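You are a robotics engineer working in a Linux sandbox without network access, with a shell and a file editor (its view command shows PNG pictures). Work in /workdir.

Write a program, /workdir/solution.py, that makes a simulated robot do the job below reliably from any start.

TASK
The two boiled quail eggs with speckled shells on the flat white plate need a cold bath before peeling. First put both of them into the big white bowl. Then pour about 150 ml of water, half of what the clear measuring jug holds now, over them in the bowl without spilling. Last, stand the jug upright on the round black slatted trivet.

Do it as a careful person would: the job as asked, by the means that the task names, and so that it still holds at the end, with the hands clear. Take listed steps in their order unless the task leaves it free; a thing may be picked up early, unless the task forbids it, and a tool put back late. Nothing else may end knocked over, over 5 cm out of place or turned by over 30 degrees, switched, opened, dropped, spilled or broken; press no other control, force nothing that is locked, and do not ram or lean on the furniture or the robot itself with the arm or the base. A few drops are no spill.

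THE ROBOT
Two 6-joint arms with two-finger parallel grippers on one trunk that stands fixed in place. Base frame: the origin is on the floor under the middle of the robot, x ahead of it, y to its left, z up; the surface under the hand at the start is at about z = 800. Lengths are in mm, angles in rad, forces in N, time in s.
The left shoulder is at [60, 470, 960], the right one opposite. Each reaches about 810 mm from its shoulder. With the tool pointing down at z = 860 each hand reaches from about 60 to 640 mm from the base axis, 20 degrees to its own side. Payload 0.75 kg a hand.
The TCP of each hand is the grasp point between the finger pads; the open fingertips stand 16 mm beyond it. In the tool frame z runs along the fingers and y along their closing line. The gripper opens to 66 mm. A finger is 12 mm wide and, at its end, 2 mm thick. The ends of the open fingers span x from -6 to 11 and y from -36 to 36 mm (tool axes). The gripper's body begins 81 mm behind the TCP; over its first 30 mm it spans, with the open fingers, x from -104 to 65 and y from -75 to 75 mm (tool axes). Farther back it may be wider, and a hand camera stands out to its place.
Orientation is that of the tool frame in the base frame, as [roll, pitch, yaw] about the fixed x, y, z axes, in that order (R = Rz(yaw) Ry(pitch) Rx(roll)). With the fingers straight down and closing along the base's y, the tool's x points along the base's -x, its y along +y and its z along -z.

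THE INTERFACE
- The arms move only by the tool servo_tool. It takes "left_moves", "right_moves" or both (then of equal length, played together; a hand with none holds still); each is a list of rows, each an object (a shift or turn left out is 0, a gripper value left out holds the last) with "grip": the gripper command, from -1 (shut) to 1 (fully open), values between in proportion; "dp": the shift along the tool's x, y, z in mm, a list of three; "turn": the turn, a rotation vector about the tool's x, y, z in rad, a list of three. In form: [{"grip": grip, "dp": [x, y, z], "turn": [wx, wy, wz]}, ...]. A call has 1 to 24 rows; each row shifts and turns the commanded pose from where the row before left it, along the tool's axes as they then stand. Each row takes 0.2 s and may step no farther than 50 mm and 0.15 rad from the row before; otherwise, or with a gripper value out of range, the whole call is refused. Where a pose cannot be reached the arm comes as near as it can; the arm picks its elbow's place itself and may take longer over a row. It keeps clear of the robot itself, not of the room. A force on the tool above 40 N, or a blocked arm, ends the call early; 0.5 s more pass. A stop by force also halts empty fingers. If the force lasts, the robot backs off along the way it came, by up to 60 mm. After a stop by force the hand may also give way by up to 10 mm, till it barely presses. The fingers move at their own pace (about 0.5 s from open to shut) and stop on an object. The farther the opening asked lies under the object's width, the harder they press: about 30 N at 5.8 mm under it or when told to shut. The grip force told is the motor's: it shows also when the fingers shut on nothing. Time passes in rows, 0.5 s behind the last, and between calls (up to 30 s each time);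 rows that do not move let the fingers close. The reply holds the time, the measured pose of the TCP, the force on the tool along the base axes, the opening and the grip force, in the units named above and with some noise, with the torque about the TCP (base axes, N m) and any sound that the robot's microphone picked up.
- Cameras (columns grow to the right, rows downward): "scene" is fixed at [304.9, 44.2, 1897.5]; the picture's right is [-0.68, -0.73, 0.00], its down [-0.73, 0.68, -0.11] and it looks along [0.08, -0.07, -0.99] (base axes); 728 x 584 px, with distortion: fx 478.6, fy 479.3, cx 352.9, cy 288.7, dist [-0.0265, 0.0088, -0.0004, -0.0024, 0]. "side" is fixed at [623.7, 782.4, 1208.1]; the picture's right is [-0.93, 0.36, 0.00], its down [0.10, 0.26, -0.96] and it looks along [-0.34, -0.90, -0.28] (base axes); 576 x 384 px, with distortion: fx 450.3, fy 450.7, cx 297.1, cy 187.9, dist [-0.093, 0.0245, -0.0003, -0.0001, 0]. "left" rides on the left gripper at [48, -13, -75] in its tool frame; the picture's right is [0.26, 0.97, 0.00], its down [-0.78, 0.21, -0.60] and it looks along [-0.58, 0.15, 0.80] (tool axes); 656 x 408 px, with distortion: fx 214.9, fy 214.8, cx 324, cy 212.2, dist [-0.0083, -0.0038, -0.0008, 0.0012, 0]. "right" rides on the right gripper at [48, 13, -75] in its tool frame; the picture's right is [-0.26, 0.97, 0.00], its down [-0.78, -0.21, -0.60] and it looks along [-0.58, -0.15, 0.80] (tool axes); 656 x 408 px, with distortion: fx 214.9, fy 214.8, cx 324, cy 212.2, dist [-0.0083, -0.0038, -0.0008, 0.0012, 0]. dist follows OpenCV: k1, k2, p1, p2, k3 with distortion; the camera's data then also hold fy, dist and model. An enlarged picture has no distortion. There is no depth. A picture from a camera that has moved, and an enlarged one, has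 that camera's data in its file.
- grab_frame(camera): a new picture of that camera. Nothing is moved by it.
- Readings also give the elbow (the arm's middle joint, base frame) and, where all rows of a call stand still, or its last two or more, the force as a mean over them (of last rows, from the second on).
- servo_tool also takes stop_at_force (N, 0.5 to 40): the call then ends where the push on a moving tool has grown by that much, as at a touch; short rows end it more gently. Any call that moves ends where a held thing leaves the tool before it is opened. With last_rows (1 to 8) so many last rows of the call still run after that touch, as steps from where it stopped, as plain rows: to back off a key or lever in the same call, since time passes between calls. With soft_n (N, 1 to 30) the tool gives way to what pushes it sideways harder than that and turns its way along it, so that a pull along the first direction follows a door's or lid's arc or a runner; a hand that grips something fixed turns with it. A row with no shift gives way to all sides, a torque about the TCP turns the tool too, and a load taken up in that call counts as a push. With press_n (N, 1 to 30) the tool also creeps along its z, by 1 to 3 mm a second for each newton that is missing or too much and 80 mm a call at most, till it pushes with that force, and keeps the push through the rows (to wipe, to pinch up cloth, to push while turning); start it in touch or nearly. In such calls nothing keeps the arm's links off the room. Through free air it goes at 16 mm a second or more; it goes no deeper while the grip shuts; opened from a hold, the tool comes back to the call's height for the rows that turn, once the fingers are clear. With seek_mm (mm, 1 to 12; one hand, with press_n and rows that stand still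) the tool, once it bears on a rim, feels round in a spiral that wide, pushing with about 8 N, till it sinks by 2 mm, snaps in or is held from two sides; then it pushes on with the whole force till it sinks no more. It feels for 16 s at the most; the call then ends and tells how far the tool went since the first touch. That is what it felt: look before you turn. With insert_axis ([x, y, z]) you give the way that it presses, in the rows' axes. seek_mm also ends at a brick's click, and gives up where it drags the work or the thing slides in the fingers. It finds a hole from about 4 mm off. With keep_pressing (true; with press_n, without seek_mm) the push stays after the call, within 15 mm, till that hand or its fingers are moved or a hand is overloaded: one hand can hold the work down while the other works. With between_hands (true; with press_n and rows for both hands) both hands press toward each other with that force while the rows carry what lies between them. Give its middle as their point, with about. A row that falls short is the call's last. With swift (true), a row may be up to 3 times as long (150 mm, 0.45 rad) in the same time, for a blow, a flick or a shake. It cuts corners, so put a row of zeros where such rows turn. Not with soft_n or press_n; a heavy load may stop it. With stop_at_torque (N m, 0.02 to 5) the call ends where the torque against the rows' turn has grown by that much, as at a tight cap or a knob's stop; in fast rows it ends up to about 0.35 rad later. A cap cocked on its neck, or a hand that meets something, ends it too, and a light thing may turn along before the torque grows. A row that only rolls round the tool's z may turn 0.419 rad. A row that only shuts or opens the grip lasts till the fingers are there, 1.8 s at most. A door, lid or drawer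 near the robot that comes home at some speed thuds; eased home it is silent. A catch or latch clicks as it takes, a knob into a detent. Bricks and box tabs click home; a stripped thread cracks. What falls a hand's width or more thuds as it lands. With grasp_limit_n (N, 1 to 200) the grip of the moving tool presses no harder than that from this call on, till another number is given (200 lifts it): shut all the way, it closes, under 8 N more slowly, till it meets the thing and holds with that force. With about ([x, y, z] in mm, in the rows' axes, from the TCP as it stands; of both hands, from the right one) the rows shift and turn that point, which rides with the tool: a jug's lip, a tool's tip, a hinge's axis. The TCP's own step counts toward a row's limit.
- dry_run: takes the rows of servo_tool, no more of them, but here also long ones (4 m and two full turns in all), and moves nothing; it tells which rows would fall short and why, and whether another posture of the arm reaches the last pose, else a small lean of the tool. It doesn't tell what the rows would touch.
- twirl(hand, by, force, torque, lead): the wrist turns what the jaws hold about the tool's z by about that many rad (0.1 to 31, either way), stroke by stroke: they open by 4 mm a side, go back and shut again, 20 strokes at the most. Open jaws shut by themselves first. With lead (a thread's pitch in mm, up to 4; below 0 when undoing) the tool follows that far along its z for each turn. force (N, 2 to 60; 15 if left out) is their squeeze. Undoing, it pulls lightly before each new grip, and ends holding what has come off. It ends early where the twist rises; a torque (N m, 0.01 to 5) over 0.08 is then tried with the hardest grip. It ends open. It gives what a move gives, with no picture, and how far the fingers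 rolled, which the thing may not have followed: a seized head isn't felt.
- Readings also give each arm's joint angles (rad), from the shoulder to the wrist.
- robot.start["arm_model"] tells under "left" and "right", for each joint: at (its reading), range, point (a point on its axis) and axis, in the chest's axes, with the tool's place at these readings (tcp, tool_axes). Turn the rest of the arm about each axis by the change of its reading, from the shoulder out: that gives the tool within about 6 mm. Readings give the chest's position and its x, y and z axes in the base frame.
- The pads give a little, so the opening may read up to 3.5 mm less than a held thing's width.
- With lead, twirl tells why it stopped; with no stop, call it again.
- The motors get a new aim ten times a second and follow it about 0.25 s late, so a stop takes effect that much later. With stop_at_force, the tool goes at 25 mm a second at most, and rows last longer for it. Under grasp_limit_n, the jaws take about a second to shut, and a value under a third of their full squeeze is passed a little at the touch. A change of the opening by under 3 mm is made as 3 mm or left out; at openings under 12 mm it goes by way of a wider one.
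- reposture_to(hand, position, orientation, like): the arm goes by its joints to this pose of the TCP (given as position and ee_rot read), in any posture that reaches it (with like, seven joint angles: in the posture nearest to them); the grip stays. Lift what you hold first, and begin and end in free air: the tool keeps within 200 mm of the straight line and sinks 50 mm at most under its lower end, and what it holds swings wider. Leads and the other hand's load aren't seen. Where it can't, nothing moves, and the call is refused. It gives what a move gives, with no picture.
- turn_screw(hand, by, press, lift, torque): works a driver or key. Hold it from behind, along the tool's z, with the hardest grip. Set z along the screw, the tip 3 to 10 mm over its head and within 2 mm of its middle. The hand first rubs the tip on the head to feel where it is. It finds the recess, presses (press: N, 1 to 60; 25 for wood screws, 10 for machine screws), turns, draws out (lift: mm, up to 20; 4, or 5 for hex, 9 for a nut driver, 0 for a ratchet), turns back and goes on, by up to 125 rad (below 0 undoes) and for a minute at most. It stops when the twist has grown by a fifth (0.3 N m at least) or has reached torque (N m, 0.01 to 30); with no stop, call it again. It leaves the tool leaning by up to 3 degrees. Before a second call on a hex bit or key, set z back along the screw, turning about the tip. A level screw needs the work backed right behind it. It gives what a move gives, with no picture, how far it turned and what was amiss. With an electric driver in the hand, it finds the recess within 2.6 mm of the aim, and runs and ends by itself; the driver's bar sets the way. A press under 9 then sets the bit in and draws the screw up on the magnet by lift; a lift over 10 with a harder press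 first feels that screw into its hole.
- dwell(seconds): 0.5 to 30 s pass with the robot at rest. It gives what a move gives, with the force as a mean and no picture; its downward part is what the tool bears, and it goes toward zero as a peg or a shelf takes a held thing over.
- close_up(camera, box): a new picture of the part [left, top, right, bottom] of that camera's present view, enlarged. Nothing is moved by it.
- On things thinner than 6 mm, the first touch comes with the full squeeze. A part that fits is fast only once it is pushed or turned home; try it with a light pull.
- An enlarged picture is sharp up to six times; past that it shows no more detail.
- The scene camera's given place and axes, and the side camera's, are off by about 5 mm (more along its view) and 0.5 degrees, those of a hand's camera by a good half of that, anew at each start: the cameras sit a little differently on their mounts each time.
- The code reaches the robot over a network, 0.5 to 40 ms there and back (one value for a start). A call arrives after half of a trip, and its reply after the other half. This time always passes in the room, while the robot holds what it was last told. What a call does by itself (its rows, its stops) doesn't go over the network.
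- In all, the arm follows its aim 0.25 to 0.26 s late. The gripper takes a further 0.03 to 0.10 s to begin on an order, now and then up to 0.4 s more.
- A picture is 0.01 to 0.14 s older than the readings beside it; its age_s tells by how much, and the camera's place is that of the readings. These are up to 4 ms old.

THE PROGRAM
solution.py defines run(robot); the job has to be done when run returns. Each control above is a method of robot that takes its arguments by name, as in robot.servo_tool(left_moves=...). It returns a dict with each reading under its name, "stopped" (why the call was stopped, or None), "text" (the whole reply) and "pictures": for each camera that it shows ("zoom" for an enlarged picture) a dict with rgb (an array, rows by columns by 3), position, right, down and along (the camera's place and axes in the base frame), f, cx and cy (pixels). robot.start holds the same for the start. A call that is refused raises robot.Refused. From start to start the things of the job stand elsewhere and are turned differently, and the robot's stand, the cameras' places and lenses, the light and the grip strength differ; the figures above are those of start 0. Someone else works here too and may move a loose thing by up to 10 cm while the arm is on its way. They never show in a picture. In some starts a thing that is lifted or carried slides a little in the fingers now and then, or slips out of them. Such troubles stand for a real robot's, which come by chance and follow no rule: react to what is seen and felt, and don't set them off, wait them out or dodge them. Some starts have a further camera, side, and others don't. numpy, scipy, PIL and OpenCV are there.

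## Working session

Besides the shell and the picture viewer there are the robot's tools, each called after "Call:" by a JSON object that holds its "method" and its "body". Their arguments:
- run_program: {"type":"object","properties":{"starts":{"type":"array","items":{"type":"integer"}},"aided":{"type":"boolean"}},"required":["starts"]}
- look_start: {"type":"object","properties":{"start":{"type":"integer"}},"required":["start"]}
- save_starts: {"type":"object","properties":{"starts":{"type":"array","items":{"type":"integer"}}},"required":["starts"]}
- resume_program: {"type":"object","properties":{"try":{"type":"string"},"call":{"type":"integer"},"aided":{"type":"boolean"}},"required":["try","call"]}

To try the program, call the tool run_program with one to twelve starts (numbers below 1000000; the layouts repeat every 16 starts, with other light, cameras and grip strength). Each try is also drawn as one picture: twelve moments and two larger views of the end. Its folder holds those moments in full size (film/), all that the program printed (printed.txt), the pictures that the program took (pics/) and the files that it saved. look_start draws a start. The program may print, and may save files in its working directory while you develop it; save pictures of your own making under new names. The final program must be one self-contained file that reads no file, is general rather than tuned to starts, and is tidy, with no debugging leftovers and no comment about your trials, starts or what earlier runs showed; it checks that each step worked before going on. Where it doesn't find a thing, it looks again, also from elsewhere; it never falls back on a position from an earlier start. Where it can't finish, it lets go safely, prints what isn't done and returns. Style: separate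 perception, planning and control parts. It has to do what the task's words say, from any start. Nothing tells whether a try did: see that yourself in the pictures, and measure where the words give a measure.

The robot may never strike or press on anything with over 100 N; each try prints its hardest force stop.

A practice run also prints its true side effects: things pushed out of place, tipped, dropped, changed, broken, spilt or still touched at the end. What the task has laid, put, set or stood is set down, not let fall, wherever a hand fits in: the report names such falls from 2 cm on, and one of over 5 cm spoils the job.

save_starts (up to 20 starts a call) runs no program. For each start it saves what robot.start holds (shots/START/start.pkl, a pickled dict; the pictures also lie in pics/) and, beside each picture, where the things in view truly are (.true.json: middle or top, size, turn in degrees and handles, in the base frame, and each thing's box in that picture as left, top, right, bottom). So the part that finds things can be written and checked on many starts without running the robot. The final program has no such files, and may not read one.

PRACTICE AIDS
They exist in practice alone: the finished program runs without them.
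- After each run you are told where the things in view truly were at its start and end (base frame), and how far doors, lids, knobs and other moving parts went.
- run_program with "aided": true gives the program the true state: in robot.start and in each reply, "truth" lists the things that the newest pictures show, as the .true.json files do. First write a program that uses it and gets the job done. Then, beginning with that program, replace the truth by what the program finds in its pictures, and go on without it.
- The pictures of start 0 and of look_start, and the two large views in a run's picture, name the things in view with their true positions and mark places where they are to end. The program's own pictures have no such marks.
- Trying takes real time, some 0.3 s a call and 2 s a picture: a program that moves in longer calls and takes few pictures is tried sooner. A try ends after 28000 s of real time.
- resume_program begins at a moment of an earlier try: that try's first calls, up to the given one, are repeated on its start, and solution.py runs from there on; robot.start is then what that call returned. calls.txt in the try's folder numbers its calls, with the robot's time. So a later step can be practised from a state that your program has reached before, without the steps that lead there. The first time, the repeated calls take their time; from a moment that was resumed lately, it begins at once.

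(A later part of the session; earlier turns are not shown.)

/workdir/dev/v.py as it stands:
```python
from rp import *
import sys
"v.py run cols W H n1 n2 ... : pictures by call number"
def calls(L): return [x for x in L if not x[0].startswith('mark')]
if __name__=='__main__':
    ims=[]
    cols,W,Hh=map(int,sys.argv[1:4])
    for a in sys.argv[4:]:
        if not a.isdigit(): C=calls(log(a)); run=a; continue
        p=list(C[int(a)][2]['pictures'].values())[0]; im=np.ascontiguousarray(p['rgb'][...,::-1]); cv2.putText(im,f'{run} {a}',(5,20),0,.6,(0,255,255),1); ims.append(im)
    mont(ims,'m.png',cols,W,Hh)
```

Call:
{"method": "run_program", "body": {"starts": [221,228,230,231,232,233,234,235,236,238,239,241]}}

```text
start 221: the program ran to its end; ended at 325 s after 229 calls; force stops 0; side effects: none; picture: runs/036_start221/film.png
truly, at the start (base frame, mm): quail egg middle [434.0, 427.0, 819.0], turned 1.0 degrees; serving bowl middle [370.0, 150.0, 850.0], turned -178.0 degrees; quail egg middle [377.0, 384.0, 819.0], turned 136.0 degrees; measuring jug middle [352.0, -144.0, 872.0], turned 77.0 degrees; trivet middle [692.0, 124.0, 809.0], turned -33.0 degrees; side plate middle [380.0, 400.0, 810.0], turned -90.0 degrees
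truly, at the end (base frame, mm): quail egg middle [385.0, 156.0, 821.0], turned -35.0 degrees; serving bowl middle [370.0, 150.0, 850.0], turned -178.0 degrees; quail egg middle [353.0, 135.0, 821.0], turned -46.0 degrees; measuring jug middle [681.0, 114.0, 890.0], turned -148.0 degrees; trivet middle [692.0, 124.0, 809.0], turned -33.0 degrees
truly, parts that move: right burner knob turns from 0 (shut) to 160 (open) degrees: 0 at the start, 0 to 0 on the way, 0 at the end; top counter unit drawer slides from 0 (shut) to 475 (open) mm: 0 at the start, 0 to 0 on the way, 0 at the end; second counter unit drawer slides from 0 (shut) to 475 (open) mm: 0 at the start, 0 to 0 on the way, 0 at the end; dial turns from 0 (shut) to 355 (open) degrees: 0 at the start, 0 to 0 on the way, 0 at the end
Done, with about 150 of 293 ml in the bowl.

start 228: the program ran to its end; ended at 235 s after 189 calls; force stops 0; side effects: none; picture: runs/036_start228/film.png
truly, at the start (base frame, mm): quail egg middle [392.0, 219.0, 819.0], turned -22.0 degrees; serving bowl middle [370.0, -40.0, 850.0], turned -90.0 degrees; quail egg middle [389.0, 155.0, 819.0], turned -176.0 degrees; measuring jug middle [333.0, -348.0, 872.0], turned -69.0 degrees; trivet middle [621.0, -143.0, 809.0], turned 76.0 degrees; side plate middle [380.0, 200.0, 810.0], turned -90.0 degrees; cup of peas middle [530.0, -340.0, 838.0], turned -90.0 degrees; right burner knob middle [539.0, 332.0, 851.0], turned to 0.0 degrees (shut 0.0, open 160.0)
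truly, at the end (base frame, mm): quail egg middle [386.0, -70.0, 821.0], turned -62.0 degrees; serving bowl middle [370.0, -40.0, 850.0], turned -90.0 degrees; quail egg middle [363.0, -21.0, 821.0], turned -95.0 degrees; measuring jug middle [603.0, -151.0, 890.0], turned -126.0 degrees; trivet middle [621.0, -143.0, 809.0], turned 76.0 degrees
truly, parts that move: right burner knob turns from 0 (shut) to 160 (open) degrees: 0 at the start, 0 to 0 on the way, 0 at the end; top counter unit drawer slides from 0 (shut) to 475 (open) mm: 0 at the start, 0 to 0 on the way, 0 at the end; second counter unit drawer slides from 0 (shut) to 475 (open) mm: 0 at the start, 0 to 0 on the way, 0 at the end; dial turns from 0 (shut) to 355 (open) degrees: 0 at the start, 0 to 0 on the way, 0 at the end
Done, with about 161 of 336 ml in the bowl.

start 230: the program ran to its end; ended at 255 s after 175 calls; force stops 0; side effects: none; picture: runs/036_start230/film.png
truly, at the start (base frame, mm): quail egg middle [434.0, 87.0, 819.0], turned -112.0 degrees; serving bowl middle [370.0, -140.0, 850.0], turned -90.0 degrees; quail egg middle [352.0, 136.0, 819.0], turned -176.0 degrees; measuring jug middle [334.0, -424.0, 872.0], turned -19.0 degrees; trivet middle [694.0, -186.0, 809.0], turned -12.0 degrees; side plate middle [380.0, 100.0, 810.0], turned -90.0 degrees; cup of peas middle [530.0, -440.0, 838.0], turned -90.0 degrees; right burner knob middle [539.0, 232.0, 851.0], turned to 0.0 degrees (shut 0.0, open 160.0); cup of sweetcorn middle [655.0, -485.0, 838.0], turned -90.0 degrees
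truly, at the end (base frame, mm): quail egg middle [379.0, -159.0, 821.0], turned -120.0 degrees; serving bowl middle [370.0, -140.0, 850.0], turned -90.0 degrees; quail egg middle [362.0, -119.0, 821.0], turned -138.0 degrees; measuring jug middle [708.0, -193.0, 890.0], turned -65.0 degrees; trivet middle [694.0, -186.0, 809.0], turned -12.0 degrees
truly, parts that move: right burner knob turns from 0 (shut) to 160 (open) degrees: 0 at the start, 0 to 0 on the way, 0 at the end; top counter unit drawer slides from 0 (shut) to 475 (open) mm: 0 at the start, 0 to 0 on the way, 0 at the end; second counter unit drawer slides from 0 (shut) to 475 (open) mm: 0 at the start, 0 to 0 on the way, 0 at the end; dial turns from 0 (shut) to 355 (open) degrees: 0 at the start, 0 to 0 on the way, 0 at the end
Done, with about 151 of 306 ml in the bowl.

start 231: the program ran to its end; ended at 321 s after 214 calls; force stops 0; side effects: none; picture: runs/036_start231/film.png
truly, at the start (base frame, mm): quail egg middle [379.0, 195.0, 819.0], turned -173.0 degrees; serving bowl middle [370.0, -40.0, 850.0], turned -90.0 degrees; quail egg middle [327.0, 177.0, 819.0], turned -141.0 degrees; measuring jug middle [336.0, -295.0, 872.0], turned 100.0 degrees; trivet middle [598.0, -108.0, 809.0], turned -1.0 degrees; side plate middle [380.0, 200.0, 810.0], turned -90.0 degrees; cup of peas middle [530.0, -340.0, 838.0], turned -90.0 degrees; right burner knob middle [539.0, 332.0, 851.0], turned to 0.0 degrees (shut 0.0, open 160.0)
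truly, at the end (base frame, mm): quail egg middle [390.0, -68.0, 821.0], turned -45.0 degrees; serving bowl middle [370.0, -40.0, 850.0], turned -90.0 degrees; quail egg middle [352.0, -22.0, 821.0], turned 120.0 degrees; measuring jug middle [329.0, -273.0, 872.0], turned 170.0 degrees; trivet middle [598.0, -108.0, 809.0], turned -1.0 degrees
truly, parts that move: right burner knob turns from 0 (shut) to 160 (open) degrees: 0 at the start, 0 to 0 on the way, 0 at the end; top counter unit drawer slides from 0 (shut) to 475 (open) mm: 0 at the start, 0 to 0 on the way, 0 at the end; second counter unit drawer slides from 0 (shut) to 475 (open) mm: 0 at the start, 0 to 0 on the way, 0 at the end
Looking again, because the right arm was stopped.
Looking again, because the jug is not to be seen where it was.
Looking again, because the jug is not to be seen where it was.
Looking again, because the jug is not to be seen where it was.
Looking again, because the jug is not to be seen where it was.
Looking again, because the jug is not to be seen where it was.
Not done: the water is not poured; the jug is not on the trivet.

start 232: the program ran to its end; ended at 229 s after 175 calls; force stops 0; side effects: none; picture: runs/036_start232/film.png
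truly, at the start (base frame, mm): quail egg middle [422.0, 126.0, 819.0], turned -101.0 degrees; serving bowl middle [370.0, -140.0, 850.0], turned -90.0 degrees; quail egg middle [372.0, 114.0, 819.0], turned -139.0 degrees; measuring jug middle [337.0, -433.0, 872.0], turned -20.0 degrees; trivet middle [692.0, -216.0, 809.0], turned -4.0 degrees; side plate middle [380.0, 100.0, 810.0], turned -90.0 degrees; cup of peas middle [530.0, -440.0, 838.0], turned -90.0 degrees; right burner knob middle [539.0, 232.0, 851.0], turned to 0.0 degrees (shut 0.0, open 160.0); cup of sweetcorn middle [655.0, -485.0, 838.0], turned -90.0 degrees
truly, at the end (base frame, mm): quail egg middle [384.0, -162.0, 821.0], turned 127.0 degrees; serving bowl middle [370.0, -140.0, 850.0], turned -90.0 degrees; quail egg middle [355.0, -138.0, 821.0], turned -144.0 degrees; measuring jug middle [676.0, -219.0, 890.0], turned -136.0 degrees; trivet middle [692.0, -216.0, 809.0], turned -4.0 degrees
truly, parts that move: right burner knob turns from 0 (shut) to 160 (open) degrees: 0 at the start, 0 to 0 on the way, 0 at the end; top counter unit drawer slides from 0 (shut) to 475 (open) mm: 0 at the start, 0 to 0 on the way, 0 at the end; second counter unit drawer slides from 0 (shut) to 475 (open) mm: 0 at the start, 0 to 0 on the way, 0 at the end; dial turns from 0 (shut) to 355 (open) degrees: 0 at the start, 0 to 0 on the way, 0 at the end
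Done, with about 150 of 305 ml in the bowl.

start 233: the program ran to its end; ended at 241 s after 172 calls; force stops 0; side effects: none; picture: runs/036_start233/film.png
truly, at the start (base frame, mm): quail egg middle [325.0, 271.0, 819.0], turned -81.0 degrees; serving bowl middle [370.0, 60.0, 850.0], turned -90.0 degrees; quail egg middle [394.0, 243.0, 819.0], turned 32.0 degrees; measuring jug middle [362.0, -239.0, 872.0], turned 149.0 degrees; trivet middle [620.0, 20.0, 809.0], turned 0.0 degrees; side plate middle [380.0, 300.0, 810.0], turned -90.0 degrees; cup of peas middle [530.0, -240.0, 838.0], turned -90.0 degrees; right burner knob middle [539.0, 432.0, 851.0], turned to 0.0 degrees (shut 0.0, open 160.0)
truly, at the end (base frame, mm): quail egg middle [353.0, 50.0, 821.0], turned 135.0 degrees; serving bowl middle [370.0, 60.0, 850.0], turned -90.0 degrees; quail egg middle [397.0, 53.0, 821.0], turned -38.0 degrees; measuring jug middle [601.0, 22.0, 890.0], turned 179.0 degrees; trivet middle [620.0, 20.0, 809.0], turned 0.0 degrees
truly, parts that move: right burner knob turns from 0 (shut) to 160 (open) degrees: 0 at the start, 0 to 0 on the way, 0 at the end; top counter unit drawer slides from 0 (shut) to 475 (open) mm: 0 at the start, 0 to 0 on the way, 0 at the end; second counter unit drawer slides from 0 (shut) to 475 (open) mm: 0 at the start, 0 to 0 on the way, 0 at the end; dial turns from 0 (shut) to 355 (open) degrees: 0 at the start, 0 to 0 on the way, 0 at the end
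Done, with about 155 of 298 ml in the bowl.

start 234: the program ran to its end; ended at 238 s after 177 calls; force stops 0; side effects: none; picture: runs/036_start234/film.png
truly, at the start (base frame, mm): quail egg middle [363.0, 50.0, 819.0], turned -19.0 degrees; serving bowl middle [370.0, -140.0, 850.0], turned -90.0 degrees; quail egg middle [381.0, 140.0, 819.0], turned 51.0 degrees; measuring jug middle [370.0, -455.0, 872.0], turned -91.0 degrees; trivet middle [694.0, -188.0, 809.0], turned -65.0 degrees; side plate middle [380.0, 100.0, 810.0], turned -90.0 degrees; right burner knob middle [539.0, 232.0, 851.0], turned to 0.0 degrees (shut 0.0, open 160.0)
truly, at the end (base frame, mm): quail egg middle [381.0, -174.0, 821.0], turned -54.0 degrees; serving bowl middle [370.0, -140.0, 850.0], turned -90.0 degrees; quail egg middle [352.0, -133.0, 821.0], turned 48.0 degrees; measuring jug middle [690.0, -192.0, 890.0], turned -119.0 degrees; trivet middle [694.0, -188.0, 809.0], turned -65.0 degrees
truly, parts that move: right burner knob turns from 0 (shut) to 160 (open) degrees: 0 at the start, 0 to 0 on the way, 0 at the end; top counter unit drawer slides from 0 (shut) to 475 (open) mm: 0 at the start, 0 to 0 on the way, 0 at the end; second counter unit drawer slides from 0 (shut) to 475 (open) mm: 0 at the start, 0 to 0 on the way, 0 at the end; dial turns from 0 (shut) to 355 (open) degrees: 0 at the start, 0 to 0 on the way, 0 at the end
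Done, with about 161 of 300 ml in the bowl.

start 235: the program ran to its end; ended at 285 s after 215 calls; force stops 0; side effects: none; picture: runs/036_start235/film.png
truly, at the start (base frame, mm): quail egg middle [426.0, 230.0, 819.0], turned -99.0 degrees; serving bowl middle [381.0, -74.0, 850.0], turned -7.0 degrees; quail egg middle [348.0, 221.0, 819.0], turned 28.0 degrees; measuring jug middle [324.0, -338.0, 872.0], turned 101.0 degrees; trivet middle [647.0, -108.0, 809.0], turned -93.0 degrees; side plate middle [380.0, 200.0, 810.0], turned -90.0 degrees; right burner knob middle [539.0, 332.0, 851.0], turned to 0.0 degrees (shut 0.0, open 160.0); cup of peas middle [530.0, -340.0, 838.0], turned -90.0 degrees
truly, at the end (base frame, mm): quail egg middle [378.0, -51.0, 821.0], turned 114.0 degrees; serving bowl middle [381.0, -74.0, 850.0], turned -7.0 degrees; quail egg middle [394.0, -91.0, 821.0], turned 117.0 degrees; measuring jug middle [632.0, -100.0, 890.0], turned 177.0 degrees; trivet middle [647.0, -108.0, 809.0], turned -93.0 degrees
truly, parts that move: right burner knob turns from 0 (shut) to 160 (open) degrees: 0 at the start, 0 to 0 on the way, 0 at the end; top counter unit drawer slides from 0 (shut) to 475 (open) mm: 0 at the start, 0 to 0 on the way, 0 at the end; second counter unit drawer slides from 0 (shut) to 475 (open) mm: 0 at the start, 0 to 0 on the way, 0 at the end; dial turns from 0 (shut) to 355 (open) degrees: 0 at the start, 0 to 0 on the way, 0 at the end
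Looking again, because the jug is not to be seen where it was.
Looking again, because the jug is not to be seen where it was.
Done, with about 163 of 321 ml in the bowl.

start 236: the program ran to its end; ended at 277 s after 209 calls; force stops 0; side effects: none; picture: runs/036_start236/film.png
truly, at the start (base frame, mm): quail egg middle [426.0, 300.0, 819.0], turned -48.0 degrees; serving bowl middle [370.0, 60.0, 850.0], turned -90.0 degrees; quail egg middle [359.0, 248.0, 819.0], turned 81.0 degrees; measuring jug middle [340.0, -177.0, 872.0], turned 157.0 degrees; trivet middle [631.0, 22.0, 809.0], turned 84.0 degrees; side plate middle [380.0, 300.0, 810.0], turned -90.0 degrees; right burner knob middle [539.0, 432.0, 851.0], turned to 0.0 degrees (shut 0.0, open 160.0); cup of peas middle [530.0, -240.0, 838.0], turned -90.0 degrees
truly, at the end (base frame, mm): quail egg middle [351.0, 45.0, 821.0], turned -52.0 degrees; serving bowl middle [370.0, 60.0, 850.0], turned -90.0 degrees; quail egg middle [373.0, 84.0, 821.0], turned 97.0 degrees; measuring jug middle [616.0, 35.0, 890.0], turned 172.0 degrees; trivet middle [631.0, 22.0, 809.0], turned 84.0 degrees
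truly, parts that move: right burner knob turns from 0 (shut) to 160 (open) degrees: 0 at the start, 0 to 0 on the way, 0 at the end; top counter unit drawer slides from 0 (shut) to 475 (open) mm: 0 at the start, 0 to 0 on the way, 0 at the end; second counter unit drawer slides from 0 (shut) to 475 (open) mm: 0 at the start, 0 to 0 on the way, 0 at the end; dial turns from 0 (shut) to 355 (open) degrees: 0 at the start, 0 to 0 on the way, 0 at the end
Looking again, because the jug is not to be seen where it was.
Looking again, because the jug is not to be seen where it was.
Done, with about 150 of 307 ml in the bowl.

start 238: the program ran to its end; ended at 216 s after 175 calls; force stops 0; side effects: none; picture: runs/036_start238/film.png
truly, at the start (base frame, mm): quail egg middle [359.0, 246.0, 819.0], turned -91.0 degrees; serving bowl middle [370.0, -40.0, 850.0], turned -90.0 degrees; quail egg middle [355.0, 197.0, 819.0], turned 29.0 degrees; measuring jug middle [335.0, -298.0, 872.0], turned -137.0 degrees; trivet middle [687.0, -101.0, 809.0], turned -77.0 degrees; side plate middle [380.0, 200.0, 810.0], turned -90.0 degrees; right burner knob middle [539.0, 332.0, 851.0], turned to 0.0 degrees (shut 0.0, open 160.0); cup of peas middle [530.0, -340.0, 838.0], turned -90.0 degrees
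truly, at the end (base frame, mm): quail egg middle [386.0, -65.0, 821.0], turned -61.0 degrees; serving bowl middle [370.0, -40.0, 850.0], turned -90.0 degrees; quail egg middle [352.0, -25.0, 821.0], turned 121.0 degrees; measuring jug middle [692.0, -112.0, 890.0], turned -90.0 degrees; trivet middle [687.0, -101.0, 809.0], turned -77.0 degrees
truly, parts that move: right burner knob turns from 0 (shut) to 160 (open) degrees: 0 at the start, 0 to 0 on the way, 0 at the end; top counter unit drawer slides from 0 (shut) to 475 (open) mm: 0 at the start, 0 to 0 on the way, 0 at the end; second counter unit drawer slides from 0 (shut) to 475 (open) mm: 0 at the start, 0 to 0 on the way, 0 at the end; dial turns from 0 (shut) to 355 (open) degrees: 0 at the start, 0 to 0 on the way, 0 at the end
Done, with about 157 of 300 ml in the bowl.

start 239: the program ran to its end; ended at 229 s after 166 calls; force stops 0; side effects: none; picture: runs/036_start239/film.png
truly, at the start (base frame, mm): quail egg middle [415.0, 275.0, 819.0], turned -144.0 degrees; serving bowl middle [370.0, 10.0, 850.0], turned -90.0 degrees; quail egg middle [358.0, 301.0, 819.0], turned 112.0 degrees; measuring jug middle [365.0, -242.0, 872.0], turned -146.0 degrees; trivet middle [628.0, -37.0, 809.0], turned -7.0 degrees; side plate middle [380.0, 250.0, 810.0], turned -90.0 degrees; right burner knob middle [539.0, 382.0, 851.0], turned to 0.0 degrees (shut 0.0, open 160.0); cup of peas middle [530.0, -290.0, 838.0], turned -90.0 degrees
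truly, at the end (base frame, mm): quail egg middle [358.0, 28.0, 821.0], turned -54.0 degrees; serving bowl middle [370.0, 10.0, 850.0], turned -90.0 degrees; quail egg middle [385.0, -20.0, 821.0], turned -54.0 degrees; measuring jug middle [635.0, -38.0, 890.0], turned -89.0 degrees; trivet middle [628.0, -37.0, 809.0], turned -7.0 degrees
truly, parts that move: right burner knob turns from 0 (shut) to 160 (open) degrees: 0 at the start, 0 to 0 on the way, 0 at the end; top counter unit drawer slides from 0 (shut) to 475 (open) mm: 0 at the start, 0 to 0 on the way, 0 at the end; second counter unit drawer slides from 0 (shut) to 475 (open) mm: 0 at the start, 0 to 0 on the way, 0 at the end; dial turns from 0 (shut) to 355 (open) degrees: 0 at the start, 0 to 0 on the way, 0 at the end
Done, with about 144 of 291 ml in the bowl.

start 241: the program ran to its end; ended at 387 s after 268 calls; force stops 0; side effects: none; picture: runs/036_start241/film.png
truly, at the start (base frame, mm): quail egg middle [402.0, 376.0, 819.0], turned -61.0 degrees; serving bowl middle [370.0, 160.0, 850.0], turned -90.0 degrees; quail egg middle [340.0, 392.0, 819.0], turned -142.0 degrees; measuring jug middle [359.0, -106.0, 872.0], turned 118.0 degrees; trivet middle [616.0, 128.0, 809.0], turned -1.0 degrees; side plate middle [380.0, 400.0, 810.0], turned -90.0 degrees; right burner knob middle [539.0, 532.0, 851.0], turned to 0.0 degrees (shut 0.0, open 160.0)
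truly, at the end (base frame, mm): quail egg middle [353.0, 143.0, 821.0], turned 133.0 degrees; serving bowl middle [370.0, 160.0, 850.0], turned -90.0 degrees; quail egg middle [374.0, 181.0, 821.0], turned -76.0 degrees; measuring jug middle [611.0, 123.0, 890.0], turned -112.0 degrees; trivet middle [616.0, 128.0, 809.0], turned -1.0 degrees
truly, parts that move: right burner knob turns from 0 (shut) to 160 (open) degrees: 0 at the start, 0 to 0 on the way, 0 at the end; top counter unit drawer slides from 0 (shut) to 475 (open) mm: 0 at the start, 0 to 0 on the way, 0 at the end; second counter unit drawer slides from 0 (shut) to 475 (open) mm: 0 at the start, 0 to 0 on the way, 0 at the end; dial turns from 0 (shut) to 355 (open) degrees: 0 at the start, 0 to 0 on the way, 0 at the end
Looking again, because the jug is not to be seen where it was.
Looking again, because the jug is not to be seen where it was.
Looking again, because the jug is not to be seen where it was.
Done, with about 150 of 288 ml in the bowl.
```

```bash
cd /workdir/dev; for r in 231 235 236 241; do echo == $r; grep -E "SURVEY|PLAN|PRINT|STOP|content|closed" ../runs/036_start$r/trace.txt | tail -n +7 | cut -c1-150; done; python j4.py 036_start231
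```

```text
== 231
[77]   content 312
[81]   content 312
[87]   closed 9.8
[89]    STOP stopped in row 8 (right hand): the held thing left the tool; the commanded pose is now the measured one
[89] PRINT Looking again, because the right arm was stopped.
[97] SURVEY bowl [358. -36. 898.] plate [366. 204. 818.] trivet [ 584. -101.  818.] jug [ 336. -267.  800.] -97 eggs [array([378., -64.]), array([340.
[97] PLAN 6.92 TURN right 90 to -7 at [ 290. -233.  936.]
[101]   content 313
[107]   closed 3.6
[118] SURVEY bowl [358. -36. 898.] plate [366. 204. 818.] trivet [ 583. -101.  818.] jug [ 334. -272.  800.] -9 eggs [array([378., -64.]), array([340.
[118] PLAN 1.04 HandleGrasp(hand='right', side=1, pitch=0.96, skew=0.0, flip=False) pour 30 rest [ 583. -101.  818.] 20 h 935.0
[122]   content 313
[130] PRINT Looking again, because the jug is not to be seen where it was.
[138] SURVEY bowl [358. -36. 898.] plate [366. 204. 818.] trivet [ 584. -101.  818.] jug [ 334. -272.  800.] -9 eggs [array([378., -64.]), array([340.
[138] PLAN 1.16 HandleGrasp(hand='right', side=1, pitch=0.87, skew=0.0, flip=True) pour 15 rest [ 584. -101.  818.] 20 h 935.0
[142]   content 313
[150] PRINT Looking again, because the jug is not to be seen where it was.
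[159] SURVEY bowl [358. -36. 898.] plate [366. 204. 818.] trivet [ 583. -101.  818.] jug [ 334. -272.  800.] -9 eggs [array([378., -64.]), array([340.
[159] PLAN 2.24 HandleGrasp(hand='right', side=1, pitch=0.96, skew=0.0, flip=False) pour 30 rest [ 583. -101.  818.] 20 h 935.0
[163]   content 313
[171] PRINT Looking again, because the jug is not to be seen where it was.
[179] SURVEY bowl [358. -36. 898.] plate [366. 204. 818.] trivet [ 584. -101.  818.] jug [ 334. -272.  800.] -9 eggs [array([378., -64.]), array([340.
[179] PLAN 2.36 HandleGrasp(hand='right', side=1, pitch=0.87, skew=0.0, flip=True) pour 15 rest [ 584. -101.  818.] 20 h 935.0
[183]   content 313
[191] PRINT Looking again, because the jug is not to be seen where it was.
[200] SURVEY bowl [358. -36. 898.] plate [366. 204. 818.] trivet [ 584. -101.  818.] jug [ 334. -272.  800.] -9 eggs [array([378., -64.]), array([340.
[200] PLAN 3.40 HandleGrasp(hand='right', side=1, pitch=0.96, skew=0.0, flip=False) pour 30 rest [ 584. -101.  818.] 20 h 935.0
[204]   content 313
[212] PRINT Looking again, because the jug is not to be seen where it was.
[214] PRINT Not done: the water is not poured; the jug is not on the trivet.
== 235
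[77]   content 322
[85] PRINT Looking again, because the jug is not to be seen where it was.
[93] SURVEY bowl [385. -89. 898.] plate [384. 183. 818.] trivet [ 649. -119.  818.] jug [ 332. -365.  800.] -79 eggs [array([ 399., -106.]), array([38
[93] PLAN 2.40 HandleGrasp(hand='right', side=1, pitch=0.87, skew=0.0, flip=False) pour -30 rest [ 649. -119.  818.] 0 h 935.0
[96]   content 322
[104] PRINT Looking again, because the jug is not to be seen where it was.
[112] SURVEY bowl [385. -89. 898.] plate [384. 183. 818.] trivet [ 649. -119.  818.] jug [ 332. -365.  800.] -79 eggs [array([ 399., -106.]), array([3
[112] PLAN 3.60 HandleGrasp(hand='right', side=1, pitch=0.87, skew=0.0, flip=False) pour -30 rest [ 649. -119.  818.] 0 h 935.0
[115]   content 321
[119]   content 321
[124]   closed 8.9
[215] SURVEY bowl [385. -89. 898.] plate [384. 183. 818.] trivet [ 649. -119.  818.] jug [ 650. -113.  818.] -2 eggs [] cups 2
[215] PRINT Done, with about 163 of 321 ml in the bowl.
== 236
[76]   content 307
[84] PRINT Looking again, because the jug is not to be seen where it was.
[91] SURVEY bowl [366.  65. 898.] plate [376. 305. 818.] trivet [625.  29. 818.] jug [ 352. -177.  800.] -23 eggs [array([371.,  88.]), array([348.,  
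[91] PLAN 3.89 HandleGrasp(hand='right', side=1, pitch=0.96, skew=0.12, flip=True) pour 15 rest [625.  29. 818.] -10 h 873.0
[95]   content 308
[103] PRINT Looking again, because the jug is not to be seen where it was.
[111] SURVEY bowl [367.  65. 898.] plate [376. 305. 818.] trivet [625.  29. 818.] jug [ 352. -177.  800.] -23 eggs [array([371.,  88.]), array([348., 
[111] PLAN 4.81 HandleGrasp(hand='right', side=1, pitch=1.08, skew=0.12, flip=False) pour 15 rest [625.  29. 818.] -10 h 935.0
[114]   content 307
[118]   content 307
[123]   closed 10.1
[209] SURVEY bowl [366.  65. 898.] plate [376. 305. 818.] trivet [624.  28. 818.] jug [627.  37. 818.] -8 eggs [] cups 2
[209] PRINT Done, with about 150 of 307 ml in the bowl.
== 241
[78]   content 293
[81]   content 293
[86]   closed 9.8
[119] SURVEY bowl [370. 149. 898.] plate [379. 388. 818.] trivet [613. 121. 818.] jug [332. -53. 800.] 0 eggs [array([375., 171.]), array([355., 131.]
[119] PLAN 2.19 HandleGrasp(hand='left', side=-1, pitch=0.87, skew=0.0, flip=False) pour -15 rest [613. 121. 818.] 70 h 873.0
[122]   content 289
[130] PRINT Looking again, because the jug is not to be seen where it was.
[137] SURVEY bowl [370. 149. 898.] plate [379. 388. 818.] trivet [613. 121. 818.] jug [332. -53. 800.] 0 eggs [array([375., 171.]), array([355., 131.]
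[137] PLAN 3.40 HandleGrasp(hand='left', side=-1, pitch=0.87, skew=0.0, flip=False) pour -15 rest [613. 121. 818.] 70 h 873.0
[140]   content 288
[147] PRINT Looking again, because the jug is not to be seen where it was.
[154] SURVEY bowl [370. 149. 898.] plate [379. 388. 818.] trivet [613. 121. 818.] jug [332. -53. 800.] 0 eggs [array([375., 171.]), array([355., 131.]
[154] PLAN 4.60 HandleGrasp(hand='left', side=-1, pitch=0.87, skew=0.0, flip=False) pour -15 rest [613. 121. 818.] 70 h 873.0
[157]   content 287
[164] PRINT Looking again, because the jug is not to be seen where it was.
[171] SURVEY bowl [370. 149. 899.] plate [379. 388. 818.] trivet [613. 121. 818.] jug [332. -53. 800.] 0 eggs [array([375., 171.]), array([355., 131.]
[171] PLAN 4.90 HandleGrasp(hand='left', side=-1, pitch=0.87, skew=0.12, flip=True) pour -15 rest [613. 121. 818.] 60 h 935.0
[176]   content 288
[180]   content 288
[185]   closed 9.4
[268] SURVEY bowl [370. 149. 898.] plate [379. 388. 818.] trivet [613. 120. 818.] jug [616. 128. 818.] 69 eggs [] cups 2
[268] PRINT Done, with about 150 of 288 ml in the bowl.
036_start231 True [-9.6 14.9  5.8] [ 1.5 -4.1  3. ] 44.2 view 1.00 all 0.74 handle 0.73 [105   2   7  23  24   5  13   6  26  26  16]
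036_start231 False [-11.4  18.7   6.7] [ 0.7 -4.7  2.7] 54.4 view 0.52 all 0.41 handle 0.38 [ 0  1  4  7 13  2  2  6  7 13 18]
036_start231 True [-8.   8.9 -0.6] [-1.4 -4.7  2.4] 44.5 view 0.80 all 0.80 handle 0.39 [103   2   9]
036_start231 True [-16.9   1.8 -15.3] [-4.8 -0.7 -1. ] 44.2 view 0.85 all 0.72 handle 0.61 [76  2 12 20 16  1 13  8 27 24 11]
036_start231 False [-19.1   5.  -13.9] [-4.8 -1.2 -0.9] 48.0 view 0.51 all 0.22 handle 0.24 [0 0 3 4 8 2 2 4 6 5 5]
036_start231 True [-20.8  -4.2   1. ] [-5.   1.2  0.5] 36.4 view 0.39 all 0.65 handle 0.41 [55  1 14  1  0  0  1  0  0  0 15]
036_start231 False [-23.5   1.6  -2.6] [-4.5  1.   0.5] 45.0 view 0.39 all 0.44 handle 0.49 [ 8  1  9 20  3  3  0  0  0  0 14]
036_start231 True [-16.8   1.8 -15.6] [-4.9 -0.6 -0.9] 44.2 view 0.85 all 0.73 handle 0.65 [74  0 12 24 16  2 13  8 27 24 10]
036_start231 False [-17.6   3.1 -14.9] [-4.8 -1.  -0.7] 47.1 view 0.52 all 0.19 handle 0.16 [0 0 3 1 7 1 3 3 5 7 4]
036_start231 True [-22.   -4.2   1.1] [-4.2  1.5 -0.2] 37.2 view 0.39 all 0.62 handle 0.50 [46  4 12  2  1  0  1  0  0  0 16]
036_start231 True [-23.9   1.7  -2.3] [-4.1  1.  -0. ] 45.0 view 0.38 all 0.46 handle 0.48 [ 8  0  9 17  7  3  0  0  0  0 16]
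036_start231 True [-17.    1.6 -15.3] [-5.  -0.6 -0.7] 44.1 view 0.85 all 0.73 handle 0.60 [81  1 11 23 15  0 12  5 27 26 11]
036_start231 False [-16.    3.5 -13.7] [-4.8 -0.8 -0.3] 49.2 view 0.51 all 0.19 handle 0.17 [0 0 5 1 5 2 4 5 3 5 3]
```

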